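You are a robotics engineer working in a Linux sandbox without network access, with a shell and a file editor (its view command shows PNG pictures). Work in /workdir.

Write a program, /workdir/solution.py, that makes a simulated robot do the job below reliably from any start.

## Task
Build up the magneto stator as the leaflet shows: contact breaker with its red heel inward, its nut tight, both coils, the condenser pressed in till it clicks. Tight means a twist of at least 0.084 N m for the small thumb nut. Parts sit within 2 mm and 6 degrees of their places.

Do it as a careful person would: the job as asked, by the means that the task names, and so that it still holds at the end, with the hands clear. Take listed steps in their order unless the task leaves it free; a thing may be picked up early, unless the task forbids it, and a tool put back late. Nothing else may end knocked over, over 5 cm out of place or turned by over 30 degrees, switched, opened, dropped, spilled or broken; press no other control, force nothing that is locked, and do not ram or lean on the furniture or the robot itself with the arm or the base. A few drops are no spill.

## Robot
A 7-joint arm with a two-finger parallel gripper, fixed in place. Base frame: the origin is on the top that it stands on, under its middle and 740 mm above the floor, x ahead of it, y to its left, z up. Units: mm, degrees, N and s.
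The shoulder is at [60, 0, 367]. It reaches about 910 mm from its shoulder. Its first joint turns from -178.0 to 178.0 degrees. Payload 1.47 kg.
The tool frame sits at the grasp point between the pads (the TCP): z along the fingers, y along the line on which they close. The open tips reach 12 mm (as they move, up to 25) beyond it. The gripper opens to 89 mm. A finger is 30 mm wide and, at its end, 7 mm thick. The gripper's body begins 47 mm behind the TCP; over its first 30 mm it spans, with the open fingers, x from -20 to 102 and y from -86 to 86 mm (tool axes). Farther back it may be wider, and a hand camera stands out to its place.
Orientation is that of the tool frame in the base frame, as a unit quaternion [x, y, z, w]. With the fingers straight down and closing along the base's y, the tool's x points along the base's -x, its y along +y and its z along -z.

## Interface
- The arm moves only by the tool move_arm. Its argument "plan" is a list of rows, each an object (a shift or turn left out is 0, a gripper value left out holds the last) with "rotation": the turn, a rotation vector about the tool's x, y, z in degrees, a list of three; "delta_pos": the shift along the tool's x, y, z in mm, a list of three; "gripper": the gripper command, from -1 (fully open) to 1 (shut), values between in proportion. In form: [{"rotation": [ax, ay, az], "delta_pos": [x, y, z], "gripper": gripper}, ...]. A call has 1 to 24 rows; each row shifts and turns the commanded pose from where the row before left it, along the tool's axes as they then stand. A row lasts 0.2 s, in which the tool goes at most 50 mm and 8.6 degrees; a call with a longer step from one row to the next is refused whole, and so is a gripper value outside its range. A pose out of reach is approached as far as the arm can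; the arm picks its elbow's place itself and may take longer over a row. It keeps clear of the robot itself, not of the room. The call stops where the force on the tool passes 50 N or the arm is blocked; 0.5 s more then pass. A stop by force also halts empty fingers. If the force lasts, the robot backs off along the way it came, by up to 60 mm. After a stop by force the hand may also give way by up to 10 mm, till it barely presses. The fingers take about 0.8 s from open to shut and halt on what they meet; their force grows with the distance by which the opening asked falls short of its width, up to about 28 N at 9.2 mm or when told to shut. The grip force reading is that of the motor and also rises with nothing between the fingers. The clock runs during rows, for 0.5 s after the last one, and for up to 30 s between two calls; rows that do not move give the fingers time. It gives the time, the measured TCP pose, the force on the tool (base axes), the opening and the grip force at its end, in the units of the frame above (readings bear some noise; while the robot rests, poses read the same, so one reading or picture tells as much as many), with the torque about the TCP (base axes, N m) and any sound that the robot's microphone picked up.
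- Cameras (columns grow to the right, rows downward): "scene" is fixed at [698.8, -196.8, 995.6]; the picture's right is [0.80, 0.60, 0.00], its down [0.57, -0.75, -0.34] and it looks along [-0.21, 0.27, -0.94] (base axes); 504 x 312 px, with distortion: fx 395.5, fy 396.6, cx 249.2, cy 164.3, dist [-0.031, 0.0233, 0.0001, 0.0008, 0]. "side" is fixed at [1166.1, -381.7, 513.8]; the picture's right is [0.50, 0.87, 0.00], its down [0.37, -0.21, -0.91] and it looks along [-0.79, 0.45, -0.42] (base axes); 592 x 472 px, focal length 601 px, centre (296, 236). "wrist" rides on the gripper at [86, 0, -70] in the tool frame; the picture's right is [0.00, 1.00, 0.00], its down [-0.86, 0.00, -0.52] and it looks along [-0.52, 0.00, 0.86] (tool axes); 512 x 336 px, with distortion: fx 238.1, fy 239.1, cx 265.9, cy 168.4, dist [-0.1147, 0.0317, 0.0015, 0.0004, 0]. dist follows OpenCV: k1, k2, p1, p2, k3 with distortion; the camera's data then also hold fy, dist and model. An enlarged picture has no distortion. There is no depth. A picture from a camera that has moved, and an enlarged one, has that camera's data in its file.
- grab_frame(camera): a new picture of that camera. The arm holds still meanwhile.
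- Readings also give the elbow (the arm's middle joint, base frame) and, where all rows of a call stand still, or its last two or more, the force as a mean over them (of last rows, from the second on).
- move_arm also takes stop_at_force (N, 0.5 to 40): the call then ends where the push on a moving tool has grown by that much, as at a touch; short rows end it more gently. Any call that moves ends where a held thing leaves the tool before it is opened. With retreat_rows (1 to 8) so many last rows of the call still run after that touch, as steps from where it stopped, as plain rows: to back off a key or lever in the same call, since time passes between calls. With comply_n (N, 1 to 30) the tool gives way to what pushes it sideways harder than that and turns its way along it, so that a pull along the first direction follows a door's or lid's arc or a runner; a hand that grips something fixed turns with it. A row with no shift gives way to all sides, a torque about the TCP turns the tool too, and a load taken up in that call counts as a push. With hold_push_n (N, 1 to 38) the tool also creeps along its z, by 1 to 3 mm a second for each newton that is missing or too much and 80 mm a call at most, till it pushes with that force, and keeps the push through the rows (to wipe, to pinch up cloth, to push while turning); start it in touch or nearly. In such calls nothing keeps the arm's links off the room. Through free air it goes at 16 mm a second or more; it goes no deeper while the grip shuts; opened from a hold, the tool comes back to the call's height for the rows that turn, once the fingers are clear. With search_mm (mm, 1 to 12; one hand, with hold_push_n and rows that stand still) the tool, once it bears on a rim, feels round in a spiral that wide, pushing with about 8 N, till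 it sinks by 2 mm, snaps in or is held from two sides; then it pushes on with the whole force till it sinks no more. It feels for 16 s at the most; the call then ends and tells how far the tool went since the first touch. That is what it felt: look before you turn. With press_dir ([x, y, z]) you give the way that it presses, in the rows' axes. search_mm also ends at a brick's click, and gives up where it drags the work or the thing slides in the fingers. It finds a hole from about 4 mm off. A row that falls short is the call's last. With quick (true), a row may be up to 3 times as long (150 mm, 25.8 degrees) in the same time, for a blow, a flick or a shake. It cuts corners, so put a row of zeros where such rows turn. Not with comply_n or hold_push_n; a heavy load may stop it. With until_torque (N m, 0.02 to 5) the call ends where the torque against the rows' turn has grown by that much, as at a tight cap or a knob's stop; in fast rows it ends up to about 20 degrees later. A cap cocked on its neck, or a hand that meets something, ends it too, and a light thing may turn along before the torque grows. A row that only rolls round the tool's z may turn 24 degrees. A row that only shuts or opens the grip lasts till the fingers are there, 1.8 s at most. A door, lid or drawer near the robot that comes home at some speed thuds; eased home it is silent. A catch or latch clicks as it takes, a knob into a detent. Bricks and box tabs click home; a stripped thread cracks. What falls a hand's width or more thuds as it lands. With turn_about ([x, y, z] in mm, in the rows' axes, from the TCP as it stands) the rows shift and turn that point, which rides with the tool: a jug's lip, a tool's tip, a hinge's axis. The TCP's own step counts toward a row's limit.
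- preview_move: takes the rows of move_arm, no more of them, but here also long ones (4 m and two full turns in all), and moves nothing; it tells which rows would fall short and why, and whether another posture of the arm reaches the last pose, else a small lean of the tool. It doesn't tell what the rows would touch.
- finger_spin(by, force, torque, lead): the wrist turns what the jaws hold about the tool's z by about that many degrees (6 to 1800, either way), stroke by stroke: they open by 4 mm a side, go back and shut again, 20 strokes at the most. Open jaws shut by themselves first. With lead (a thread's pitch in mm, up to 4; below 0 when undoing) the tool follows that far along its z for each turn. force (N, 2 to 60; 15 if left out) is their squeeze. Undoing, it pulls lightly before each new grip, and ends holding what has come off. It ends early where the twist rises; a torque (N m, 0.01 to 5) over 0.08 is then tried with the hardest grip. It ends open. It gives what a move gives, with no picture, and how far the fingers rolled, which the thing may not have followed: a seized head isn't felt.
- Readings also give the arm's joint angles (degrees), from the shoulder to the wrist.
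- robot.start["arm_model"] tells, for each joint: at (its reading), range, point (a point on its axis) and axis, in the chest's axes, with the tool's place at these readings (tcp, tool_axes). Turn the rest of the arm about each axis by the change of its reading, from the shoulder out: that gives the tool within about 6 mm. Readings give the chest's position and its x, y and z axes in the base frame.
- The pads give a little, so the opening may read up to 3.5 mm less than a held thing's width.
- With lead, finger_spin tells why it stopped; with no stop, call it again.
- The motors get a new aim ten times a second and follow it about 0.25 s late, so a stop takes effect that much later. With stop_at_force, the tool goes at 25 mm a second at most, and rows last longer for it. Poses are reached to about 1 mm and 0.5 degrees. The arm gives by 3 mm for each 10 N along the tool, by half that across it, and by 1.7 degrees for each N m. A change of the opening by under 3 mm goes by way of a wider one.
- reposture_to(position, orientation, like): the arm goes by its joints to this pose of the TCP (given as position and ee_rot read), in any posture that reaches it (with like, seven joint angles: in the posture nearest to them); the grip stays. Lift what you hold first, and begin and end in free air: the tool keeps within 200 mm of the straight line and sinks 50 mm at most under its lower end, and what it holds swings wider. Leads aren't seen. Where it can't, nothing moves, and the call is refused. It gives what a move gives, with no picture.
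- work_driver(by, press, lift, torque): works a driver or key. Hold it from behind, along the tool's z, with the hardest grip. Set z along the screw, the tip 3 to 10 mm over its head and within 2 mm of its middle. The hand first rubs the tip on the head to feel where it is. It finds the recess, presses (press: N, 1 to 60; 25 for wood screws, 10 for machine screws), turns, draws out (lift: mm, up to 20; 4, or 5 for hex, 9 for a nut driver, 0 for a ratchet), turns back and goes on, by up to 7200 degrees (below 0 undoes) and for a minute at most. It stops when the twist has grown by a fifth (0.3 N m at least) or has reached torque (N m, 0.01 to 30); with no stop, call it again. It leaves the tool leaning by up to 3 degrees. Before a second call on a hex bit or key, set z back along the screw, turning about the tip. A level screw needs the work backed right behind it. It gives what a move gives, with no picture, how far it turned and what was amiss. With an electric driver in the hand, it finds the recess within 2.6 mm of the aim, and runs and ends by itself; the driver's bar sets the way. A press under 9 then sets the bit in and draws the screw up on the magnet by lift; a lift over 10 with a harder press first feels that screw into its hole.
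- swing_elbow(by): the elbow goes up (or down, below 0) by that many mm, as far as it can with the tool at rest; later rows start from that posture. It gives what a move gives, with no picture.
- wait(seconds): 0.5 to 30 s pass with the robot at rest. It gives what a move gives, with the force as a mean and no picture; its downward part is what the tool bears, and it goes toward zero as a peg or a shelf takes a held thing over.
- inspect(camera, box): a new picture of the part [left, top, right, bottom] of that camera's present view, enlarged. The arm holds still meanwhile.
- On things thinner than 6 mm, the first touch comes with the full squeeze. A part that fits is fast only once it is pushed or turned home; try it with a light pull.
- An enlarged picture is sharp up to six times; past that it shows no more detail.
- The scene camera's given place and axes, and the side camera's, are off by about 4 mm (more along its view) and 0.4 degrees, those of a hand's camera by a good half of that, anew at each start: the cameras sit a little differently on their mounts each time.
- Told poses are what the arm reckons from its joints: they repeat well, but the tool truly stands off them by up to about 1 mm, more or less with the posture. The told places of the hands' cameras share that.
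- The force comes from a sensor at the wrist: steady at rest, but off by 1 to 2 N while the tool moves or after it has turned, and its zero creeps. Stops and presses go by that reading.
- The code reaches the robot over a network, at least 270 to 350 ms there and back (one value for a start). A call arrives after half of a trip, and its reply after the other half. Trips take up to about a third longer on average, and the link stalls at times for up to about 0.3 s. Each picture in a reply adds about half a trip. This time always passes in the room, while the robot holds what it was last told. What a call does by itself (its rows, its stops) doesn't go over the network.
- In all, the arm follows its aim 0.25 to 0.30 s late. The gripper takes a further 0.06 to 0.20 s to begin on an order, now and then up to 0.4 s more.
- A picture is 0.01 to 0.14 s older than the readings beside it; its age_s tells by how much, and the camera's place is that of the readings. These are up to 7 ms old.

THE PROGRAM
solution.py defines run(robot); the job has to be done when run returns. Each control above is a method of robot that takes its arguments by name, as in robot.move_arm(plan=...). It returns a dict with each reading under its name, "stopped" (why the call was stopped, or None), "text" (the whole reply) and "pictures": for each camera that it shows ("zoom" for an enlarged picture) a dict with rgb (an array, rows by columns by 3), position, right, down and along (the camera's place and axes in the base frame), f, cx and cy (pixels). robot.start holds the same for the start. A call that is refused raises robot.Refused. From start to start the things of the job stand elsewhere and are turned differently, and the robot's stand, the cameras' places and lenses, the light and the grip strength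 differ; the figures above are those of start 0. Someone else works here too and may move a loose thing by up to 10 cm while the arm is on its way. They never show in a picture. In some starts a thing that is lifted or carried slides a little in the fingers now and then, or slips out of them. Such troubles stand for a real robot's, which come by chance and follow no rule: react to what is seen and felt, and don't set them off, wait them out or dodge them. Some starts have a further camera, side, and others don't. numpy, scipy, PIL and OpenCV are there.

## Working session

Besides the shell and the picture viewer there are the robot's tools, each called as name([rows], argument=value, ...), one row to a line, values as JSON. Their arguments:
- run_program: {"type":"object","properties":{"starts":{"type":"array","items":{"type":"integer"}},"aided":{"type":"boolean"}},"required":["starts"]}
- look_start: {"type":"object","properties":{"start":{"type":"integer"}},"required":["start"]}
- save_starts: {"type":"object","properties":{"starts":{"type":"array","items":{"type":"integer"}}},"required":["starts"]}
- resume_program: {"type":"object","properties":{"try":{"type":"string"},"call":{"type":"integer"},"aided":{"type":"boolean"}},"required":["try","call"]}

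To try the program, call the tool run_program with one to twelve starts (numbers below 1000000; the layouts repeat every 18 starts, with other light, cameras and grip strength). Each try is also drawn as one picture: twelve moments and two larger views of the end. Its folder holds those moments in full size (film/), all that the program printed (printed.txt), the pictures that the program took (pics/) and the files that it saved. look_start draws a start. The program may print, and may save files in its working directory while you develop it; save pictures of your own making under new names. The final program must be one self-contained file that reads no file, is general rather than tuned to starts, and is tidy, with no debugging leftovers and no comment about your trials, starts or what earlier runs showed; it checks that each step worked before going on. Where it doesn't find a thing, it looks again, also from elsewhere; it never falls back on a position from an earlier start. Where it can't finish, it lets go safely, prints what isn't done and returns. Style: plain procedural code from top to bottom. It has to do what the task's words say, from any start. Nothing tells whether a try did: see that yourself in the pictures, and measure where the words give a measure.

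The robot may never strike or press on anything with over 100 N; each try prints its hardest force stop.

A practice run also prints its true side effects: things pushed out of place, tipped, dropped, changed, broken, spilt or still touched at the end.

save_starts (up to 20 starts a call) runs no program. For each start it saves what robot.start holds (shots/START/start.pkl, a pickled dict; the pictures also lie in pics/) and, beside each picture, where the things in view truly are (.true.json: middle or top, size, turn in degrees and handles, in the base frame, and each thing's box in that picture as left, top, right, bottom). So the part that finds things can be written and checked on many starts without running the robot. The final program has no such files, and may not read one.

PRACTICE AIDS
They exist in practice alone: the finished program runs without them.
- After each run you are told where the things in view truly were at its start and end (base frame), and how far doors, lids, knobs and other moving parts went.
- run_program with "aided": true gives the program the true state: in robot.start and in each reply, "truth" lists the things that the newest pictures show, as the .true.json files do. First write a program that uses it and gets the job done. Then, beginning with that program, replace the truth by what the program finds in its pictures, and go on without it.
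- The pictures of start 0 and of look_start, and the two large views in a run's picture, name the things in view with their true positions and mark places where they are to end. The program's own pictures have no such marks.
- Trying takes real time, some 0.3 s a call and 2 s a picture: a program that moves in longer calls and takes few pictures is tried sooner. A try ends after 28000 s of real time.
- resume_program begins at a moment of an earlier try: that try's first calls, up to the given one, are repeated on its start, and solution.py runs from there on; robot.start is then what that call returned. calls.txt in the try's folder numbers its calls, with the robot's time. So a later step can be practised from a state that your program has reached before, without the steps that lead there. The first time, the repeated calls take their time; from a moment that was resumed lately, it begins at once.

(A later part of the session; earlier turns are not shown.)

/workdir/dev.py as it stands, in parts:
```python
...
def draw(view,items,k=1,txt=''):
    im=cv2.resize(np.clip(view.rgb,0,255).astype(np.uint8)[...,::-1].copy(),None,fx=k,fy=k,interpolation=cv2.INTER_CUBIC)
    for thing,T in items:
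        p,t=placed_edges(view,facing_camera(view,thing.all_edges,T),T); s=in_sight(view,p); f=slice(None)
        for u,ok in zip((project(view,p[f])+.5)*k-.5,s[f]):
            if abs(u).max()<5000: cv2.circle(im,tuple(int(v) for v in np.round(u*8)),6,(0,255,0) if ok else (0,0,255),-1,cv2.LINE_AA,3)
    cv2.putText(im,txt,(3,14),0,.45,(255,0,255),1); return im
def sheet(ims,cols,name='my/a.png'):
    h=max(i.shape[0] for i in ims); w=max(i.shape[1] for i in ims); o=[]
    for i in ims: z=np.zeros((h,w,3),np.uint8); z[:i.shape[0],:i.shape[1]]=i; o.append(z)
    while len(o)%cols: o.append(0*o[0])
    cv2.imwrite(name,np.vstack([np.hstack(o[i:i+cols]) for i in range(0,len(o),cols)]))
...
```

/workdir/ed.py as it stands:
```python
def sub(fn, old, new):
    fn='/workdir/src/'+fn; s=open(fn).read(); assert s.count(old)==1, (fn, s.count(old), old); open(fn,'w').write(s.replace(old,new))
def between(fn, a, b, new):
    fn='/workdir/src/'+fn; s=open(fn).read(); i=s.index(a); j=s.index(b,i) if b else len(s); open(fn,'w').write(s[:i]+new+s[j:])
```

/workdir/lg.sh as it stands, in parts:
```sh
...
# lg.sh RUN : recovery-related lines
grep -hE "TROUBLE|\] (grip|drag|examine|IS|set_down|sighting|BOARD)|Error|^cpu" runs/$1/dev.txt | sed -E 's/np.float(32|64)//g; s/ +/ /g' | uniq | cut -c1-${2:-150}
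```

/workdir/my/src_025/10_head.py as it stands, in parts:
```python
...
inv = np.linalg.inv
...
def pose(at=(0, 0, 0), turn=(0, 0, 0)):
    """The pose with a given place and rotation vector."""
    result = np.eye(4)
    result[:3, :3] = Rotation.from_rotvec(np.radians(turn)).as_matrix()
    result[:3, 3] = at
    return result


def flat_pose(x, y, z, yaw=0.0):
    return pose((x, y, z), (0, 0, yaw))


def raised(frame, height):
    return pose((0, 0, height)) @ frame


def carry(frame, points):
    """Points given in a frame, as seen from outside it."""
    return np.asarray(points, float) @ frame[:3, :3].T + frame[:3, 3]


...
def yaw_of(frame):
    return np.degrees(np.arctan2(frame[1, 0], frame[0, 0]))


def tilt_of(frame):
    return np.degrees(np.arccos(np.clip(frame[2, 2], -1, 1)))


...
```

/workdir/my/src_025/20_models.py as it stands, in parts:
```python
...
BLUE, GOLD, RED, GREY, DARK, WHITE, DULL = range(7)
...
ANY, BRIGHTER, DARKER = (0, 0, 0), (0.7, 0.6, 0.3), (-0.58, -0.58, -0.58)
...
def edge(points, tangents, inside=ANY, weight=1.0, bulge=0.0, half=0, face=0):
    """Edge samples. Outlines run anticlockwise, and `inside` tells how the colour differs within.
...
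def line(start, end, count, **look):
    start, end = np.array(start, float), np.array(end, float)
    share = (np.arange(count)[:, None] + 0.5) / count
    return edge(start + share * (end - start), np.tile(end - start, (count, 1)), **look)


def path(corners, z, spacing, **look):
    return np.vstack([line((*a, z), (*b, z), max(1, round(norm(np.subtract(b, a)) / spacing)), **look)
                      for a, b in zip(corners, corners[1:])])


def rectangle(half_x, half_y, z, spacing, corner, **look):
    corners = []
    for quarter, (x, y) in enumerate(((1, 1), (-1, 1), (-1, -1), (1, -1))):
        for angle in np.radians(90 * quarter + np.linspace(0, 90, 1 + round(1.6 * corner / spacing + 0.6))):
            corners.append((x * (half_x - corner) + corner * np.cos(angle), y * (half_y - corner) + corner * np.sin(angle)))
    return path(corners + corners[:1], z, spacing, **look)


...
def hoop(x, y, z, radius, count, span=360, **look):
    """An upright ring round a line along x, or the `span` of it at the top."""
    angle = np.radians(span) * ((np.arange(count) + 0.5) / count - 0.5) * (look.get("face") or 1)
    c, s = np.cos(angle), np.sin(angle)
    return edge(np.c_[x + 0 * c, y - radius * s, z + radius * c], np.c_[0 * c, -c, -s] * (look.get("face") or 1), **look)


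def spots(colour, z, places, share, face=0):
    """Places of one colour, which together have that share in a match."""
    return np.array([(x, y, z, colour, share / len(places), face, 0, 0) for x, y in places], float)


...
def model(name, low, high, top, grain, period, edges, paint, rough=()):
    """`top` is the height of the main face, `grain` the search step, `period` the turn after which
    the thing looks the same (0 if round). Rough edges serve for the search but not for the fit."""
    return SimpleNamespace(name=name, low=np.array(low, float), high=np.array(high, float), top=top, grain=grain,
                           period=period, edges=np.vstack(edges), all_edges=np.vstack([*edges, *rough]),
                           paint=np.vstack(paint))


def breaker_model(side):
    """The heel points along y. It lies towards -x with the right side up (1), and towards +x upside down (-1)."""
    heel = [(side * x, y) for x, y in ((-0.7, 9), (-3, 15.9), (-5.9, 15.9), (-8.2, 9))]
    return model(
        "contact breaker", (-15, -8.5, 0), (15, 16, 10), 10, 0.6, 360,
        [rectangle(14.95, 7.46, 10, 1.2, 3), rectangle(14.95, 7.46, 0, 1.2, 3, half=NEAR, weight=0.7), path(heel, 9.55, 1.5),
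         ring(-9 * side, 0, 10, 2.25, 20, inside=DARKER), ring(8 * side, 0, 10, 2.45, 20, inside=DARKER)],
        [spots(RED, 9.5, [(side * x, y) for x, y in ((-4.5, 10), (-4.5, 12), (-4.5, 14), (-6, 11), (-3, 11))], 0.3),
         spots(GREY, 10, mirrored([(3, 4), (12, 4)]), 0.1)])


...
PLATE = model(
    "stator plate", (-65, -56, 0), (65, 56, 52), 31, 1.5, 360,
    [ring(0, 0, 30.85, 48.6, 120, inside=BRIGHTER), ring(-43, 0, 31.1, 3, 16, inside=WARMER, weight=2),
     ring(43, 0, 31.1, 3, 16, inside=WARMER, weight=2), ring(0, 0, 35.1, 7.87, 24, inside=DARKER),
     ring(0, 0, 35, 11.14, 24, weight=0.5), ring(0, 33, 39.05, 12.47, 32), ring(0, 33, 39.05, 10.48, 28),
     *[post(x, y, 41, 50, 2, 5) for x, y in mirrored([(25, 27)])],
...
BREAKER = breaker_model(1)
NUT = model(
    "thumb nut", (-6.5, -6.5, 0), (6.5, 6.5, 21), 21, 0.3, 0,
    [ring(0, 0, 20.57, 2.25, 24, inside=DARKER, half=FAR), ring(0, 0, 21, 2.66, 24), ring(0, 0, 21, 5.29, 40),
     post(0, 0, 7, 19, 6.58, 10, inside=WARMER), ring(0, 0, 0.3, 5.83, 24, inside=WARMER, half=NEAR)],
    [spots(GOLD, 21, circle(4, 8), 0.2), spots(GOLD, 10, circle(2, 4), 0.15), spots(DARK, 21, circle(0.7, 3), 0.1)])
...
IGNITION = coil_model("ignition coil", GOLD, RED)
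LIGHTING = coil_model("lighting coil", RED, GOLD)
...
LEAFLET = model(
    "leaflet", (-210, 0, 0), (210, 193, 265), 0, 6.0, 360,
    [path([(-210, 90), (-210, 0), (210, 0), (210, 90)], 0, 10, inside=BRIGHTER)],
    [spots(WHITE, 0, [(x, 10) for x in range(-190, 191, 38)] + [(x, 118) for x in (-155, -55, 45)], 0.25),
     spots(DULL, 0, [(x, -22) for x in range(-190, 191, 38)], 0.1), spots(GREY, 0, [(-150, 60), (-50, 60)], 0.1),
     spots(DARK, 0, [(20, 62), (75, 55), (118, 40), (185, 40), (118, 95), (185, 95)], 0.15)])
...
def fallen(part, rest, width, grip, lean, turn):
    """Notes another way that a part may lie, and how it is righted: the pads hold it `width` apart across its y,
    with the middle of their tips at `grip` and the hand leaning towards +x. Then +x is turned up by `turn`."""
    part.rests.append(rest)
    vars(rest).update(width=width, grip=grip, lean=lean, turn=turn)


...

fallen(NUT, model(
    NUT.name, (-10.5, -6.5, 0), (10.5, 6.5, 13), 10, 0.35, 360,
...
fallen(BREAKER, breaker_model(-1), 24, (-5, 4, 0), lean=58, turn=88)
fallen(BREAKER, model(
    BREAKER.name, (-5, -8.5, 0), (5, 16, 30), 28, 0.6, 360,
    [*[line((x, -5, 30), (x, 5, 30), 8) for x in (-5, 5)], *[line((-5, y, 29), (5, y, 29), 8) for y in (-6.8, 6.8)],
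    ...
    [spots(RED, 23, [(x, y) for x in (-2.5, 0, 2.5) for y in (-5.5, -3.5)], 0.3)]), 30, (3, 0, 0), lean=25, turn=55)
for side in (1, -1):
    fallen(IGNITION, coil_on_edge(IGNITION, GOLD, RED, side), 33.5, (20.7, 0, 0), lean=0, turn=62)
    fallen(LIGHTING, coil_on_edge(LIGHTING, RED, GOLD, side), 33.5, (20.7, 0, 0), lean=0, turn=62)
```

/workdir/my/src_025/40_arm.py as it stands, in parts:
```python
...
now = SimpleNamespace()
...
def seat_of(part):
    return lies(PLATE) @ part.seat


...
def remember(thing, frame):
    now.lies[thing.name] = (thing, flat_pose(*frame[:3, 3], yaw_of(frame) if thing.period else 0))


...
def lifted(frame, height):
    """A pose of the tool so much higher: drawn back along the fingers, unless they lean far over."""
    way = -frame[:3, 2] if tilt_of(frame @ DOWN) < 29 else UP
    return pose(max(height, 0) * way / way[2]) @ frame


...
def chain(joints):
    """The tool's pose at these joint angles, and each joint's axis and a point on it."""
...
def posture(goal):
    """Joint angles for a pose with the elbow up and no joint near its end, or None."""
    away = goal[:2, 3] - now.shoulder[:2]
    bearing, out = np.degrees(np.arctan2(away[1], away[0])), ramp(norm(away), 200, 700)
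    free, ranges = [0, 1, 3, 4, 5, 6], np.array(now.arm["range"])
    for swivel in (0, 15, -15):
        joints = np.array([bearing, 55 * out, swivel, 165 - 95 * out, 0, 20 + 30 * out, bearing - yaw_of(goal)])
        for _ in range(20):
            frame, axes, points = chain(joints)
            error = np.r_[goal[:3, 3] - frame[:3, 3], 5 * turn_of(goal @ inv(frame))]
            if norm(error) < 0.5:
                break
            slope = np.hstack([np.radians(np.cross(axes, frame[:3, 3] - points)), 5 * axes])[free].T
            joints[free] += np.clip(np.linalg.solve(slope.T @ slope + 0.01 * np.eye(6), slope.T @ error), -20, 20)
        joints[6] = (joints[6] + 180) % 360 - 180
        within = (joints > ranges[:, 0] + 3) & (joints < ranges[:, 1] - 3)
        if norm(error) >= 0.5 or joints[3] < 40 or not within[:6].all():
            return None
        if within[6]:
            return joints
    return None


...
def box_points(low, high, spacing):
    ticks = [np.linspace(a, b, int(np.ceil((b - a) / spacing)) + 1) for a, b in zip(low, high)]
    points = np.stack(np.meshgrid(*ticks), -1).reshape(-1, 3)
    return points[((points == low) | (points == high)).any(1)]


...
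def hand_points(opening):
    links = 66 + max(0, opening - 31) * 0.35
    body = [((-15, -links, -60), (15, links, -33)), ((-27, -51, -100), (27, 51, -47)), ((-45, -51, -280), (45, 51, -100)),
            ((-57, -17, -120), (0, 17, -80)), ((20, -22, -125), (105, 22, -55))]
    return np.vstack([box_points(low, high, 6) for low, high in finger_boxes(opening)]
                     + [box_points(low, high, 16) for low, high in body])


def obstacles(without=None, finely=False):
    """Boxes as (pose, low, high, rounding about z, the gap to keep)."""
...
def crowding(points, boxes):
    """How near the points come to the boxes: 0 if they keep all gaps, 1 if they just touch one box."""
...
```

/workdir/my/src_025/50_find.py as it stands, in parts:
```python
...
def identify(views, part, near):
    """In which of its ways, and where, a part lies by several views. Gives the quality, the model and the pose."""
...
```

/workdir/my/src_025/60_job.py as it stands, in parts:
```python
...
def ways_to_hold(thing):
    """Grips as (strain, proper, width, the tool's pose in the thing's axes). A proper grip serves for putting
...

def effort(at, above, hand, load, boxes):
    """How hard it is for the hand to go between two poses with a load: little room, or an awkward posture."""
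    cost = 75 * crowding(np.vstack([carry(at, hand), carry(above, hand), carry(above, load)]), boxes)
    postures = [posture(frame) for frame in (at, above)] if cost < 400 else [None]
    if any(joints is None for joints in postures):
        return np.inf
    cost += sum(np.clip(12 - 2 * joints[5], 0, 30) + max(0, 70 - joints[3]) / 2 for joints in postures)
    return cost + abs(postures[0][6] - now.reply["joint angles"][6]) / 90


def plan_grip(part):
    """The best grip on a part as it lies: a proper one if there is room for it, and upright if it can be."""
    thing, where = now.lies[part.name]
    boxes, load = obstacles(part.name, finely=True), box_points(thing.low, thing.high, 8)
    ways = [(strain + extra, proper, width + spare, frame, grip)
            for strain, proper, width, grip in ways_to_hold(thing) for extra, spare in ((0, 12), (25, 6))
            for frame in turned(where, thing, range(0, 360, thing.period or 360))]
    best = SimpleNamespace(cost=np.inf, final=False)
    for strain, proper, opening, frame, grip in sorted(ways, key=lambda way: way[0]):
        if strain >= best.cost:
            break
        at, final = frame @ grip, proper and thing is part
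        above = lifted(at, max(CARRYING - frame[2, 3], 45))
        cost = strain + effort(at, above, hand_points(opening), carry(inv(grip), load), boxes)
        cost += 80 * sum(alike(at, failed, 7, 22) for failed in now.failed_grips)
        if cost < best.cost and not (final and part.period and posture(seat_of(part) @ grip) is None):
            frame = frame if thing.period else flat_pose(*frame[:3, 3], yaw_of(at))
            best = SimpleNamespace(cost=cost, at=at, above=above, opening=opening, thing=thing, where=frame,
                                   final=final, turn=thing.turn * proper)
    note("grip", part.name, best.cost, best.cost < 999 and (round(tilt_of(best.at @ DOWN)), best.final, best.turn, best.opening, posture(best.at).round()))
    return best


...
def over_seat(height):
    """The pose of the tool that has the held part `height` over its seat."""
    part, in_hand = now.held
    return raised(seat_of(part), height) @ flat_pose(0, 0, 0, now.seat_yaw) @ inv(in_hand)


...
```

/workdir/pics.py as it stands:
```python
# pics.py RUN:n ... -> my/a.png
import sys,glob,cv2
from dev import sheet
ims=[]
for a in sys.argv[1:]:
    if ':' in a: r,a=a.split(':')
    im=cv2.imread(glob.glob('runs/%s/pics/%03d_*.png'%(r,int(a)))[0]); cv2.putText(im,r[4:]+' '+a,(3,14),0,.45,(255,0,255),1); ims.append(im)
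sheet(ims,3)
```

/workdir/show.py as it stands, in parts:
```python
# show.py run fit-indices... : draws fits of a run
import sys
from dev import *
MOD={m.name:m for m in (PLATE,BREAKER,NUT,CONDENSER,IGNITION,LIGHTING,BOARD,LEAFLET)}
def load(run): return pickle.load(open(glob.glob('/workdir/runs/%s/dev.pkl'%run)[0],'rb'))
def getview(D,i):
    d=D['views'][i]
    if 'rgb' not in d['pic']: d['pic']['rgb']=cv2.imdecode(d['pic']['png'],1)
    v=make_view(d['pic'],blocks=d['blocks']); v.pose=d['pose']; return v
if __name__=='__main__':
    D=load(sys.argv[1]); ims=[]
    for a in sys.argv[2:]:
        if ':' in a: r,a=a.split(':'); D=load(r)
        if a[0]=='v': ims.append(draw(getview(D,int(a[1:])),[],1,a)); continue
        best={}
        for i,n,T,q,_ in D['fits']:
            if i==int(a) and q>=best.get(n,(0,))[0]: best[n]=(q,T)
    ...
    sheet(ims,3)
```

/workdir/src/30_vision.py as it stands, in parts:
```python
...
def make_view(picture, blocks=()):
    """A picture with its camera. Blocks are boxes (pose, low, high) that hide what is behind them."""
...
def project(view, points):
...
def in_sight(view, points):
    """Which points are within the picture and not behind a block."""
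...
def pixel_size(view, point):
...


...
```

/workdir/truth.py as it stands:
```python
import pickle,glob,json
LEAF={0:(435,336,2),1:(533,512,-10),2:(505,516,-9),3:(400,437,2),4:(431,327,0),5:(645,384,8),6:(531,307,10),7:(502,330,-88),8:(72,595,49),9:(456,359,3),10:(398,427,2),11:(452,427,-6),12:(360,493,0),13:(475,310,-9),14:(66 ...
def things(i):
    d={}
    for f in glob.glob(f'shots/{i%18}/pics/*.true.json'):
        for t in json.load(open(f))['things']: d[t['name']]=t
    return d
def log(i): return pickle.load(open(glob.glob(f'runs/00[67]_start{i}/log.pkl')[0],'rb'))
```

```bash
cd /workdir && cat t10.py | head -20; cat > t13.py <<'E'
from t10 import *
import dev
print(now.arm['range'])
now.lies,now.placed,now.holders,now.failed_grips,now.held={},{'contact breaker','thumb nut','condenser','ignition coil'},{},[],None
remember(PLATE,flat_pose(488.75,61.15,0,100.9)); remember(LEAFLET,flat_pose(449,250,0,-3)); now.boards=[flat_pose(*b) for b in [(257,86,0,16),(678,99,0,-8)]]
where=flat_pose(515.93,165.8,0,146.73)
at=where@min(ways_to_hold(LIGHTING),key=lambda w:w[0])[3]
for flip in (0,180):
    a=at@flat_pose(0,0,0,flip); print(posture(a)); now.held=(LIGHTING,inv(a)@where); now.seat_yaw=0
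    for h in (0,46,86,146,226): print(h,posture(over_seat(h)))
a=at if abs(posture(at)[6]+127)<3 else at@flat_pose(0,0,0,180)
now.held=(LIGHTING,inv(a)@where); now.aim=raised(a,78); now.reply={'joint angles':posture(now.aim),'opening':20}
goal=over_seat(46)
points=np.vstack([hand_points(20),carry(now.held[1],box_points(LIGHTING.low,LIGHTING.high,8))]); boxes=obstacles(LIGHTING.name)
print([crowding(carry(e,points),boxes) for e in (now.aim,goal)])
for height in (0,40,100,180,260):
    start,end=(lifted(f,min(height,340-f[2,3])) for f in (now.aim,goal)); first,last=posture(start),posture(end)
    if first is None or last is None: print(height,first,last); continue
    print(height,np.array([crowding(carry(chain(first+s*(last-first))[0],points),boxes) for s in np.linspace(0,1,25)]))
E
python3 t13.py
```

```text
from dev import *
s=pickle.load(open('shots/0/start.pkl','rb')); now.arm=s['arm_model']; now.chest=pose(s['chest position']); now.shoulder=carry(now.chest,now.arm['point'][0])
if __name__=='__main__':
  for a,b in (([64.5,46.5,0,150,56.6,-47,21.6],[32,51.8,0,91.7,-56.8,50.5,130]),([13.5,57.2,0,81.8,-25,26,-126],[9.2,65.4,0,60.2,17,68.5,43.5])):
    a,b=np.array(a),np.array(b); P=np.array([chain(a+s*(b-a))[0][:3,3] for s in np.linspace(0,1,11)]); print(P.round().T)
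[[-175.0, 175.0], [-116.0, 118.0], [-175.0, 175.0], [-3.0, 181.0], [-175.0, 175.0], [-95.0, 178.0], [-175.0, 175.0]]
[  19.97   36.43    0.    123.08    0.01   20.49 -126.76]
0 [  -6.14   26.48   15.    135.27  -19.59   20.12 -165.07]
46 [  -4.64   18.1    15.    136.63  -10.48   26.22 -171.83]
86 None
146 None
226 None
[ 19.98  36.43   0.   123.08   0.01  20.49  53.24]
0 [ 11.41  25.33   0.   135.91   0.01  18.76   0.51]
46 [ 11.41  17.41   0.   136.82   0.01  25.78   0.51]
86 [ 11.41  11.11   0.   136.61   0.01  32.28   0.51]
146 [ 11.41   3.1    0.   134.49   0.01  42.42   0.51]
226 [ 11.41  -4.54   0.   128.51   0.01  56.03   0.51]
[0.0, 0.0]
0 [0. 0. 0. 0. 0. 0. 0. 0. 0. 0. 0. 0. 0. 0. 0. 0. 0. 0. 0. 0. 0. 0. 0. 0. 0.]
40 [  19.97   18.89    0.    125.01    0.01   36.11 -126.76] None
100 [  19.97   11.79    0.    123.08    0.01   45.13 -126.76] None
180 [  19.97    5.09    0.    117.36    0.01   57.55 -126.76] None
260 [  19.97    2.47    0.    111.92    0.01   65.62 -126.76] None
```

```bash
cd /workdir && python3 - <<'E'
from ed import *
sub('40_arm.py','for swivel in (0, 15, -15):','for swivel in (0, 15, -15, 30, -30):')
sub('60_job.py','''def effort(at, above''','''def awkwardness(joints):
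    """Counts against a posture a wrist that is nearly straight, a stretched arm and an elbow that is swung aside."""
    if joints is None:
        return np.inf
    return np.clip(12 - 2 * joints[5], 0, 30) + max(0, 70 - joints[3]) / 2 + abs(joints[2]) / 5


def effort(at, above''')
between('60_job.py','    postures = [posture(frame) for frame in (at, above)] if cost','def plan_grip','''    joints = posture(at) if cost < 400 else None
    if joints is None:
        return np.inf
    return cost + awkwardness(joints) + awkwardness(posture(above)) + abs(joints[6] - now.reply["joint angles"][6]) / 90


''')
sub('60_job.py','''        if cost < best.cost and not (final and part.period and posture(seat_of(part) @ grip) is None):
''','''        if cost < best.cost and final and part.period:
            cost += awkwardness(posture(seat_of(part) @ grip))
        if cost < best.cost:
''')
E
python3 t13.py | tail -8 | cut -c1-100; ls runs/024_start1/pics | wc -l; ls runs/024_start4/pics | wc -l; ls runs/024_start1; python3 pics.py 024_start1:61 024_start4:53
```

```text
146 [ 11.41   3.1    0.   134.49   0.01  42.42   0.51]
226 [ 11.41  -4.54   0.   128.51   0.01  56.03   0.51]
[0.0, 0.0]
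0 [0. 0. 0. 0. 0. 0. 0. 0. 0. 0. 0. 0. 0. 0. 0. 0. 0. 0. 0. 0. 0. 0. 0. 0. 0.]
40 [0. 0. 0. 0. 0. 0. 0. 0. 0. 0. 0. 0. 0. 0. 0. 0. 0. 0. 0. 0. 0. 0. 0. 0. 0.]
100 [  19.97   11.79    0.    123.08    0.01   45.13 -126.76] None
180 [  19.97    5.09    0.    117.36    0.01   57.55 -126.76] None
260 [  19.97    2.47    0.    111.92    0.01   65.62 -126.76] None
540
3032
calls.txt
film
film.png
pics
printed.txt
solution.py
```

View /workdir/my/a.png

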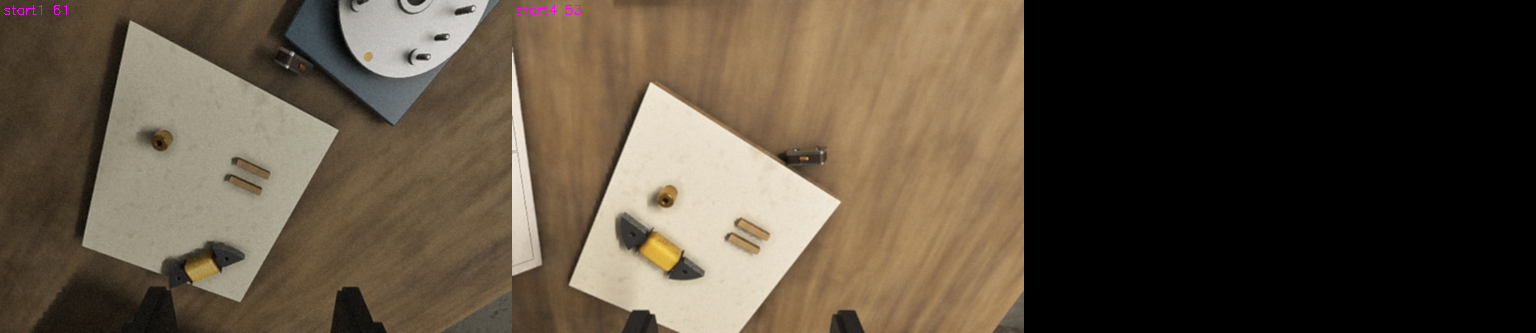

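```bash
cd /workdir && cat runs/024_start4/pics/053_*.json | head -c 900; echo; cat > t14.py <<'E'
from dev import *
import json
def loadpic(fn):
    j=json.load(open(fn[:-4]+'.json')); j['rgb']=cv2.imread(fn)[...,::-1]; return make_view(j)
if __name__=='__main__':
  ims=[]
  for run,at in (('024_start1',(373,249,13)),('024_start4',(370,7,9))):
    L=[]
    for fn in sorted(glob.glob('runs/%s/pics/*.png'%run))[:400]:
        try: v=loadpic(fn)
        except Exception as e: continue
        n=int(fn.split('/')[-1].split('_')[0])
        if n>45 and in_sight(v,np.array([at],float))[0]: L.append((pixel_size(v,np.array(at)),n,fn))
    L.sort(); print(run,[(round(a,2),n) for a,n,_ in L[:12]])
    for p,n,fn in L[:6]:
        v=loadpic(fn); c=project(v,np.array(at,float)); k=p/0.15
        M=np.array([[k,0,150-k*c[0]],[0,k,150-k*c[1]]]); im=cv2.warpAffine(cv2.imread(fn),M,(300,300),flags=cv2.INTER_CUBIC); cv2.putText(im,str(n),(3,14),0,.45,(255,0,255),1); ims.append(im)
  sheet(ims,6)
E
python3 t14.py
```

```text
{"position": [425.0, 68.9, 289.1], "right": [0.186, -0.9826, 0.0027], "down": [-0.8401, -0.1576, 0.5189], "along": [-0.5094, -0.0987, -0.8548], "f": 341.7, "cx": 235.2, "cy": 266.8, "age_s": 0.021}
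024_start1 [(np.float64(0.2), 69), (np.float64(0.2), 357), (np.float64(0.22), 83), (np.float64(0.22), 79), (np.float64(0.23), 367), (np.float64(0.23), 365), (np.float64(0.24), 82), (np.float64(0.24), 370), (np.float64(0.24), 369), (np.float64(0.26), 368), (np.float64(0.27), 80), (np.float64(0.27), 67)]
024_start4 [(np.float64(0.29), 91), (np.float64(0.29), 1226), (np.float64(0.39), 61), (np.float64(0.39), 78), (np.float64(0.39), 79), (np.float64(0.39), 132), (np.float64(0.39), 133), (np.float64(0.39), 1039), (np.float64(0.39), 1040), (np.float64(0.39), 1110), (np.float64(0.39), 1111), (np.float64(0.39), 1201)]
```

View /workdir/my/a.png

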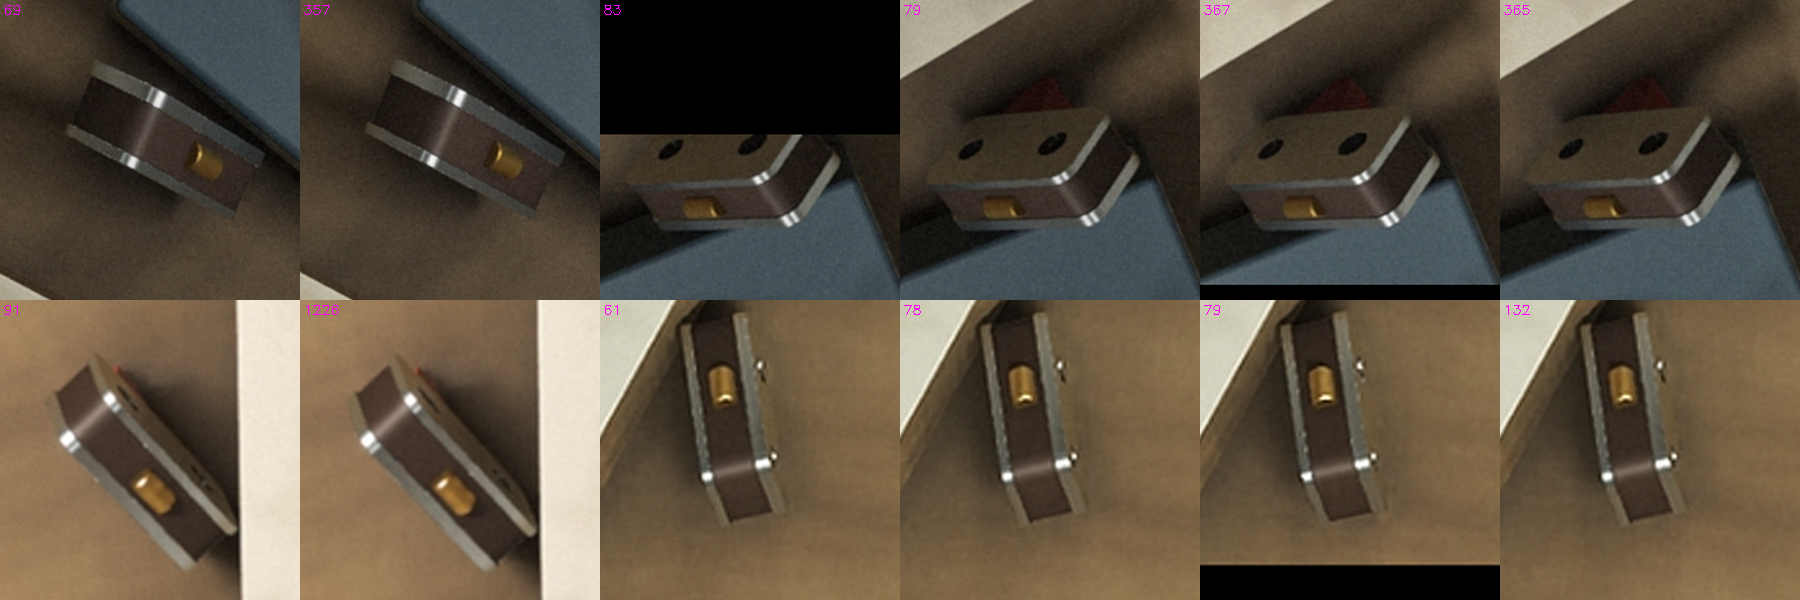

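```bash
cd /workdir && cat t8.py t9.py; grep -h FELL runs/020_*/dev.txt | grep -i breaker | cut -c1-160
```

```text
# identify() on the run-020 corpus (zoom + two close views)
import sys,re
from show import *
from t7 import cases
import dev
dev.note=lambda *a:None
from multiprocessing import Pool
def one(c):
    run,v,name,(cen,yaw,tilt,zz)=c; D=load(run); part=MOD[name]; t=time.process_time()
    q,rest,T=identify([getview(D,v+k) for k in (1,2,3)],part,flat_pose(cen[0]+6,cen[1]-5,0))
    return c,q,[r is rest for r in part.rests].index(True),carry(T,(rest.low+rest.high)/2)-cen,yaw_of(T),tilt_of(T),time.process_time()-t,draw(getview(D,v+3),[(rest,T)],1,run[4:]+' %d'%v)
if __name__=='__main__':
    ims=[]
    for c,q,r,e,yaw,tilt,t,im in Pool(2).map(one,[c for c in cases() if c[3][2]>3]):
        print(c[0][4:],c[1],c[2][:7],'tilt',c[3][2],'-> rest',r,'q %.2f'%q,e,'yaw %.0f tilt %.0f %.1fs'%(yaw,tilt,t)); ims+=[im]*(c[2]=='condenser' or 3<c[3][2]<60)
    sheet(ims[:12],3)
from t8 import *
def two(c):
    run,v,name,(cen,yaw,tilt,zz)=c; D=load(run); part=MOD[name]; V=[getview(D,v+k) for k in (1,2,3)]
    q,rest,T=identify(V,part,flat_pose(cen[0]+6,cen[1]-5,0))
    q2=max(agreement(V,rest,T@flat_pose(dx,0,0,180))[0] for dx in (-2,-1,0,1))
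    ims=[]
    for view in V[1:]:
        im=draw(view,[(rest,T)],1,''); u=project(view,carry(T,[(17,0,9),(23,0,9)])).astype(int); cv2.arrowedLine(im,tuple(u[0]),tuple(u[1]),(255,0,255),1)
        m=project(view,carry(T,(0,0,9))).astype(int); ims.append(np.pad(im,((130,130),(130,130),(0,0)))[m[1]:m[1]+260,m[0]:m[0]+260])
    return c,q,q2,carry(T,(rest.low+rest.high)/2)-cen,ims
if __name__=='__main__':
    I=[]
    for c,q,q2,e,ims in Pool(2).map(two,[c for c in cases() if c[3][2]>3 and c[2] in ('condenser','thumb nut')]): print(c[0][4:],c[2],'%.2f %.2f'%(q,q2),e); I+=ims
    sheet(I,6)
[v16] FELL contact breaker (1, 11) ([326.0, 38.0, 25.0], 13.0, 0, [20.0, 30.0])
[v14] FELL contact breaker (-1, 8) ([285.0, 216.0, 32.0], 27.0, 0, [27.0, 37.0])
[v16] FELL contact breaker (2, 8) ([333.0, 144.0, 25.0], -3.0, 0, [20.0, 30.0])
[v14] FELL contact breaker (2, 10) ([338.0, 143.0, 25.0], -2.0, 0, [20.0, 30.0])
[v20] FELL contact breaker (7, 10) ([402.0, 130.0, 5.0], -39.0, 0, [0.0, 10.0])
[v16] FELL contact breaker (0, 9) ([343.0, 84.0, 25.0], -148.0, 180, [20.0, 30.0])
[v14] FELL contact breaker (6, 11) ([325.0, 173.0, 5.0], -121.0, 0, [0.0, 10.0])
[v16] FELL contact breaker (4, 10) ([422.0, 130.0, 5.0], 36.0, 0, [0.0, 10.0])
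[v18] FELL contact breaker (6, 8) ([409.0, -5.0, 12.0], -48.0, 90, [0.0, 24.0])
[v16] FELL contact breaker (-1, 9) ([321.0, 12.0, 32.0], -7.0, 0, [27.0, 37.0])
[v16] FELL contact breaker (-1, 9) ([192.0, 645.0, 32.0], -135.0, 0, [27.0, 37.0])
[v15] FELL contact breaker natural ([313.0, 85.0, 32.0], 4.0, 0, [27.0, 37.0])
```

```bash
cd /workdir && grep -hE "examine contact|IS contact" runs/02[1-4]_*/dev.txt -H | sed -E 's/np.float(32|64)//g; s/ +/ /g' | cut -c6-150
```

```text
021_start0/dev.txt:[v28] examine contact breaker 0 0.88 [679.25 156.11 20.02 0. 0. 16.77]
021_start0/dev.txt:[v29] IS contact breaker ([679.0, 160.0, 25.0], 17.0, 0) [678.16 159.7 25.02]
021_start1/dev.txt:[v19] examine contact breaker 2 0.56 [381.24 197.8 0.01 0. 0. -7.82]
021_start1/dev.txt:[v20] IS contact breaker ([382.0, 202.0, 15.0], 84.0, 90) [381.75 201.52 15.01]
021_start15/dev.txt:[v21] examine contact breaker 0 0.88 [619.03 93.26 19.91 0. 0. 22.13]
021_start15/dev.txt:[v22] IS contact breaker ([618.0, 97.0, 25.0], 22.0, 0) [617.62 96.73 24.91]
021_start4/dev.txt:[v19] examine contact breaker 3 0.68 [440.12 72.47 -0.06 0. 0. -82.64]
021_start4/dev.txt:[v20] IS contact breaker ([440.0, 72.0, 12.0], 8.0, 90) [440.12 72.47 11.94]
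021_start4/dev.txt:[v25] examine contact breaker 3 0.70 [646.67 87.27 19.92 0. 0. -87.37]
021_start4/dev.txt:[v26] IS contact breaker ([647.0, 86.0, 32.0], 3.0, 90) [646.67 87.27 31.92]
021_start4/dev.txt:[v31] examine contact breaker 0 0.84 [647.31 87.86 19.93 0. 0. 32.71]
021_start4/dev.txt:[v32] IS contact breaker ([645.0, 91.0, 25.0], 33.0, 0) [645.28 91.02 24.93]
024_start0/dev.txt:[v26] examine contact breaker 0 0.76 [ 441.27 -6.03 8.93 36.69 -18.35 -164.76]
024_start0/dev.txt:[v27] IS contact breaker ([441.0, -9.0, 14.0], -165.0, 32) [439.56 -8.78 14.28]
024_start0/dev.txt:[v34] examine contact breaker 0 0.91 [ 419.83 58.62 0.07 -0. -0. -141.52]
024_start0/dev.txt:[v35] IS contact breaker ([423.0, 55.0, 5.0], -141.0, 0) [422.16 55.69 5.07]
024_start10/dev.txt:[v26] examine contact breaker 3 0.73 [ 211.96 162.94 19.91 -0. -0. -117.04]
024_start10/dev.txt:[v27] IS contact breaker ([213.0, 163.0, 32.0], -27.0, 90) [211.96 162.94 31.91]
024_start10/dev.txt:[v36] examine contact breaker 3 0.70 [611.4 255.23 19.89 0. 0. 151.27]
024_start10/dev.txt:[v37] IS contact breaker ([613.0, 254.0, 32.0], -119.0, 90) [611.4 255.23 31.89]
024_start10/dev.txt:[v42] examine contact breaker 0 0.84 [618.22 266.15 20.02 0. 0. 151.25]
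024_start10/dev.txt:[v43] IS contact breaker ([617.0, 261.0, 25.0], 151.0, 0) [616.41 262.86 25.02]
024_start10/dev.txt:[v50] examine contact breaker 0 0.85 [702.04 225.62 19.81 0. 0. 150.5 ]
024_start10/dev.txt:[v51] IS contact breaker ([701.0, 221.0, 25.0], 150.0, 0) [700.2 222.36 24.81]
024_start15/dev.txt:[v29] examine contact breaker 1 0.88 [355.68 57.03 19.92 -0. -0. -92.05]
024_start15/dev.txt:[v30] IS contact breaker ([360.0, 57.0, 25.0], 88.0, 180) [359.43 56.9 24.92]
024_start15/dev.txt:[v35] examine contact breaker 2 0.77 [614.69 103.19 19.98 0. 0. -36.08]
024_start15/dev.txt:[v36] IS contact breaker ([618.0, 106.0, 35.0], -133.0, 90) [616.89 106.22 34.98]
024_start15/dev.txt:[v41] examine contact breaker 0 0.89 [612.58 109.35 19.97 0. 0. -67.69]
024_start15/dev.txt:[v42] IS contact breaker ([617.0, 111.0, 25.0], -68.0, 0) [616.05 110.77 24.97]
024_start15/dev.txt:[v50] examine contact breaker 0 0.89 [613.84 109.92 19.91 0. 0. -72.4 ]
024_start15/dev.txt:[v51] IS contact breaker ([618.0, 111.0, 25.0], -73.0, 0) [617.42 111.05 24.91]
024_start6/dev.txt:[v21] examine contact breaker 1 0.84 [ 363.29 20.38 19.97 -0. -0. -102.46]
024_start6/dev.txt:[v22] IS contact breaker ([368.0, 20.0, 25.0], 77.0, 180) [366.96 19.57 24.97]
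024_start6/dev.txt:[v27] examine contact breaker 1 0.85 [ 719.41 51.79 19.92 -0. -0. -126.18]
024_start6/dev.txt:[v28] IS contact breaker ([723.0, 50.0, 25.0], 54.0, 180) [722.43 49.57 24.92]
024_start6/dev.txt:[v33] examine contact breaker 2 0.75 [716.6 2.08 19.95 0. 0. -66.42]
024_start6/dev.txt:[v34] IS contact breaker ([721.0, 4.0, 35.0], -151.0, 90) [720.03 3.58 34.95]
024_start6/dev.txt:[v39] examine contact breaker 2 0.76 [715.36 4.14 19.99 -0. -0. -96.56]
024_start6/dev.txt:[v40] IS contact breaker ([720.0, 4.0, 35.0], 177.0, 90) [719.09 3.72 34.99]
024_start6/dev.txt:[v45] examine contact breaker 0 0.86 [714.52 5.23 19.95 0. 0. -66.15]
024_start6/dev.txt:[v46] IS contact breaker ([719.0, 7.0, 25.0], -66.0, 0) [717.95 6.75 24.95]
```

```bash
cd /workdir && python3 - <<'E'
from ed import *
sub('20_models.py','''def breaker_model(side):
    """The heel points along y. It lies towards -x with the right side up (1), and towards +x upside down (-1)."""
    heel = [(side * x, y) for x, y in ((-0.7, 9), (-3, 15.9), (-5.9, 15.9), (-8.2, 9))]
''','''HEEL = [(-0.7, 9), (-3, 15.9), (-5.9, 15.9), (-8.2, 9)]


def breaker_model(side):
    """The heel points along y. It lies towards -x with the right side up (1), and towards +x upside down (-1)."""
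    heel = [(side * x, y) for x, y in HEEL]
''')
between('20_models.py','''fallen(BREAKER, model(
    BREAKER.name, (-5, -8.5, 0)''','for side in (1, -1):\n    fallen(IGNITION','''for roll in (0, 90, -90, 156, -138):
    rest = breaker_on_side(roll)
    fallen(BREAKER, rest, rest.high[1] - rest.low[1], (3, 0, max(0, rest.high[2] - 20)), lean=25, turn=55)
''')
sub('20_models.py','''fallen(NUT, model(''','''def breaker_on_side(roll):
    """A breaker on a narrow side. Its top face looks along x, and it is rolled about x from heel up."""
    turn = pose(turn=(roll, 0, 0))[:3, [1, 2, 0]]
    body, heel = (np.c_[rim[:, :3] @ turn.T, rim[:, 3:6] @ turn.T]
                  for rim in (rectangle(14.95, 7.46, 0, 1.5, 3), path(HEEL, 0, 1.4)))
    rim = np.vstack([body, heel])
    low, high = rim[:, :3].min(0), rim[:, :3].max(0)
    shift = -np.array([0, (low[1] + high[1]) / 2, low[2]])

    def placed(places):
        return np.array(places) @ turn[1:, :2].T + shift[1:]

    def outline(samples, x, **look):
        return edge(samples[:, :3] + shift + (x, 0, 0), samples[:, 3:], **look)

    ends = [*placed(HEEL[1:3] * (abs(roll) < 100)), *body[[body[:, 1].argmin(), body[:, 1].argmax()], 1:3] + shift[1:]]
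    edges = [line((-4.5, y, z), (4.5, y, z), 7) for y, z in ends]
    for face in (-1, 1):
        edges += [outline(rim[rim[:, 4] < 0.1], 5 * face), outline(body[body[:, 4] < -0.3], 3 * face, weight=0.5),
                  outline(rim[rim[:, 4] >= 0.1], 5 * face, weight=0.5, face=face),
                  *[hoop(5 * face, y, z, 2.3, 10, inside=DARKER, face=face) for y, z in placed([(-9, 0), (8, 0)])]]
    colour, marks = (RED, [(-4.5, 12), (-4.5, 15)]) if abs(roll) < 100 else (GOLD, [(3, -8.5), (5, -8.5)])
    paint = [spots(colour, z, [(x, y) for x in (-1.2, 0, 1.2)], 0.15) for y, z in placed(marks)]
    return model(BREAKER.name, low + shift - (5, 0, 0), high + shift + (5, 0, 0), high[2] - low[2] - 4, 0.6, 360, edges, paint)


fallen(NUT, model(''')
s=open('src/20_models.py').read()
s=s.replace('return np.array(places) @ turn[1:, :2].T + shift[1:]','return np.reshape(places, (-1, 2)) @ turn[1:, :2].T + shift[1:]')
open('src/20_models.py','w').write(s)
E
cat > t15.py <<'E'
from show import *
from t14 import loadpic
import dev,sys
dev.note=lambda *a:print('   ',*a[2:]) if '-v' in sys.argv else None
from multiprocessing import Pool
C=[('021_start1',19,(382,202,15)),('021_start4',19,(440,72,12)),('021_start4',25,(647,86,32)),('024_start10',26,(213,163,32)),('024_start10',36,(613,254,32)),('024_start15',35,(618,106,35)),('024_start6',33,(721,4,35)),('024_start6',39,(720,4,35)),
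   ('024_start0',26,(441,-9,14)),('024_start15',29,(360,57,25)),('024_start1',(69,79,80),(373,249,13)),('024_start4',(91,61,1039),(370,7,9))]
def views(run,v):
    if isinstance(v,int): D=load(run); return [getview(D,v+k) for k in (-2,-1,0)]
    return [loadpic(glob.glob('runs/%s/pics/%03d_*.png'%(run,n))[0]) for n in v]
def one(c):
    run,v,cen=c; V=views(run,v); t=time.process_time()
    q,rest,T=identify(V,BREAKER,flat_pose(cen[0]+6,cen[1]-5,0)); ims=[]
    for view in V:
        k=pixel_size(view,np.array(cen))/0.22; im=draw(view,[(rest,T)],k,''); m=(project(view,np.array(cen,float))*k).astype(int); ims.append(np.pad(im,((100,100),(100,100),(0,0)))[m[1]:m[1]+200,m[0]:m[0]+200])
    return c,q,[r is rest for r in BREAKER.rests].index(True),carry(T,(rest.low+rest.high)/2)-cen,yaw_of(T),tilt_of(T),time.process_time()-t,ims
if __name__=='__main__':
    for r in BREAKER.rests[2:]: print(r.low,r.high,len(r.edges),r.width)
    I=[]
    for c,q,r,e,yaw,tilt,t,ims in Pool(2).map(one,C): print(c[0],c[1],'rest',r,'q %.2f'%q,e,'yaw %.0f tilt %.0f %.1fs'%(yaw,tilt,t)); I+=ims
    sheet(I,9)
E
python3 t15.py -v | sed -E 's/np.float(32|64)//g'
```

```text
[ -5.   -14.95   0.  ] [ 5.   14.95 23.36] 256 29.9
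[ -5.   -11.68   0.  ] [ 5.   11.68 29.9 ] 236 23.360000000000007
[ -5.   -11.68   0.  ] [ 5.   11.68 29.9 ] 236 23.360000000000003
[ -5.   -15.63   0.  ] [ 5.   15.63 28.47] 254 31.26154054831258
[ -5.   -14.78   0.  ] [ 5.   14.78 28.44] 254 29.553619415170992
    [(0, 0.28), (0, 0.29), (0, 0.26), (0, 0.25), (1, 0.27), (1, 0.22), (1, 0.16), (1, 0.13), (2, 0.67), (2, 0.47), (2, 0.67), (2, 0.47), (3, 0.31), (3, 0.26), (3, 0.23), (3, 0.18), (4, 0.42), (4, 0.28), (4, 0.36), (4, 0.13), (5, 0.41), (5, 0.37), (5, 0.34), (5, 0.34), (6, 0.32), (6, 0.35), (6, 0.32), (6, 0.28)]
    [(0, 0.27), (0, 0.23), (0, 0.23), (0, 0.16), (1, 0.32), (1, 0.27), (1, 0.21), (1, 0.19), (2, 0.68), (2, 0.48), (2, 0.68), (2, 0.48), (3, 0.36), (3, 0.31), (3, 0.35), (3, 0.32), (4, 0.32), (4, 0.32), (4, 0.31), (4, 0.3), (5, 0.29), (5, 0.3), (5, 0.28), (5, 0.25), (6, 0.28), (6, 0.29), (6, 0.23), (6, 0.26)]
    [(0, 0.16), (0, 0.13), (0, 0.18), (0, 0.13), (1, 0.28), (1, 0.17), (1, 0.2), (1, 0.16), (2, 0.38), (2, 0.24), (2, 0.38), (2, 0.24), (3, 0.46), (3, 0.17), (3, 0.46), (3, 0.17), (4, 0.64), (4, 0.23), (4, 0.64), (4, 0.22), (5, 0.24), (5, 0.22), (5, 0.23), (5, 0.22), (6, 0.26), (6, 0.24), (6, 0.29), (6, 0.19)]
    [(0, 0.27), (0, 0.13), (0, 0.29), (0, 0.14), (1, 0.25), (1, 0.12), (1, 0.28), (1, 0.14), (2, 0.36), (2, 0.25), (2, 0.3), (2, 0.14), (3, 0.46), (3, 0.19), (3, 0.47), (3, 0.2), (4, 0.69), (4, 0.26), (4, 0.69), (4, 0.26), (5, 0.29), (5, 0.2), (5, 0.21), (5, 0.19), (6, 0.22), (6, 0.16), (6, 0.21), (6, 0.16)]
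    [(0, 0.24), (0, 0.22), (0, 0.17), (0, 0.16), (1, 0.12), (1, 0.12), (1, 0.16), (1, 0.16), (2, 0.2), (2, 0.22), (2, 0.21), (2, 0.22), (3, 0.43), (3, 0.39), (3, 0.44), (3, 0.38), (4, 0.4), (4, 0.36), (4, 0.41), (4, 0.36), (5, 0.21), (5, 0.19), (5, 0.23), (5, 0.23), (6, 0.61), (6, 0.26), (6, 0.61), (6, 0.27)]
    [(0, 0.24), (0, 0.25), (0, 0.24), (0, 0.25), (1, 0.25), (1, 0.23), (1, 0.22), (1, 0.21), (2, 0.39), (2, 0.37), (2, 0.4), (2, 0.37), (3, 0.35), (3, 0.28), (3, 0.36), (3, 0.28), (4, 0.34), (4, 0.31), (4, 0.31), (4, 0.31), (5, 0.48), (5, 0.35), (5, 0.47), (5, 0.36), (6, 0.49), (6, 0.36), (6, 0.5), (6, 0.37)]
    [(0, 0.16), (0, 0.16), (0, 0.19), (0, 0.22), (1, 0.19), (1, 0.19), (1, 0.18), (1, 0.18), (2, 0.44), (2, 0.3), (2, 0.37), (2, 0.22), (3, 0.62), (3, 0.26), (3, 0.62), (3, 0.25), (4, 0.57), (4, 0.25), (4, 0.56), (4, 0.24), (5, 0.33), (5, 0.33), (5, 0.33), (5, 0.3), (6, 0.19), (6, 0.12), (6, 0.17), (6, 0.14)]
    [(0, 0.25), (0, 0.29), (0, 0.27), (0, 0.23), (1, 0.44), (1, 0.27), (1, 0.44), (1, 0.27), (2, 0.64), (2, 0.46), (2, 0.64), (2, 0.46), (3, 0.39), (3, 0.2), (3, 0.32), (3, 0.12), (4, 0.44), (4, 0.3), (4, 0.35), (4, 0.16), (5, 0.19), (5, 0.12), (5, 0.19), (5, 0.16), (6, 0.13), (6, 0.09), (6, 0.2), (6, 0.15)]
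    [(0, 0.36), (0, 0.28), (0, 0.26), (0, 0.18), (1, 0.28), (1, 0.17), (1, 0.34), (1, 0.18), (2, 0.64), (2, 0.43), (2, 0.64), (2, 0.43), (3, 0.18), (3, 0.19), (3, 0.3), (3, 0.23), (4, 0.27), (4, 0.26), (4, 0.26), (4, 0.25), (5, 0.35), (5, 0.34), (5, 0.37), (5, 0.35), (6, 0.27), (6, 0.3), (6, 0.35), (6, 0.22)]
    [(0, 0.17), (0, 0.18), (0, 0.25), (0, 0.19), (1, 0.26), (1, 0.2), (1, 0.19), (1, 0.13), (2, 0.26), (2, 0.28), (2, 0.29), (2, 0.2), (3, 0.54), (3, 0.25), (3, 0.54), (3, 0.23), (4, 0.69), (4, 0.25), (4, 0.69), (4, 0.25), (5, 0.31), (5, 0.22), (5, 0.32), (5, 0.23), (6, 0.25), (6, 0.27), (6, 0.23), (6, 0.14)]
    [(0, 0.51), (0, 0.34), (0, 0.49), (0, 0.32), (1, 0.32), (1, 0.26), (1, 0.24), (1, 0.19), (2, 0.23), (2, 0.21), (2, 0.37), (2, 0.29), (3, 0.32), (3, 0.16), (3, 0.21), (3, 0.15), (4, 0.29), (4, 0.19), (4, 0.28), (4, 0.18), (5, 0.26), (5, 0.27), (5, 0.28), (5, 0.26), (6, 0.19), (6, 0.16), (6, 0.15), (6, 0.16)]
    [(0, 0.2), (0, 0.16), (0, 0.27), (0, 0.24), (1, 0.88), (1, 0.6), (1, 0.88), (1, 0.6), (2, 0.27), (2, 0.17), (2, 0.14), (2, 0.24), (3, 0.09), (3, 0.12), (3, 0.19), (3, 0.16), (4, 0.12), (4, 0.15), (4, 0.18), (4, 0.11), (5, 0.15), (5, 0.11), (5, 0.09), (5, 0.12), (6, 0.11), (6, 0.11), (6, 0.09), (6, 0.11)]
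021_start1 19 rest 3 q 0.62 [-0.18 -0.4  -0.03] yaw 170 tilt 0 9.2s
021_start4 19 rest 2 q 0.64 [ 0.24  0.45 -0.29] yaw -83 tilt 0 9.4s
021_start4 25 rest 2 q 0.67 [-0.39  1.18 -0.34] yaw -88 tilt 0 9.0s
024_start10 26 rest 2 q 0.68 [-1.4  -0.22 -0.28] yaw -117 tilt 0 11.3s
024_start10 36 rest 2 q 0.64 [-1.68  1.1  -0.48] yaw 151 tilt 0 11.1s
024_start15 35 rest 4 q 0.69 [-0.87  0.58 -0.07] yaw -36 tilt 0 10.8s
024_start6 33 rest 4 q 0.64 [-0.72 -0.14 -0.2 ] yaw -66 tilt 0 11.0s
024_start6 39 rest 4 q 0.69 [-0.65 -0.34 -0.18] yaw -97 tilt 0 10.7s
024_start0 26 rest 0 q 0.78 [-1.4   0.26  0.47] yaw -166 tilt 28 10.2s
024_start15 29 rest 1 q 0.88 [-0.57 -0.1  -0.08] yaw -92 tilt 0 9.9s
024_start1 (69, 79, 80) rest 6 q 0.61 [ 1.8  -2.81  1.31] yaw 18 tilt 0 6.5s
024_start4 (91, 61, 1039) rest 6 q 0.58 [-1.94  3.14  5.94] yaw -160 tilt 12 6.2s
```

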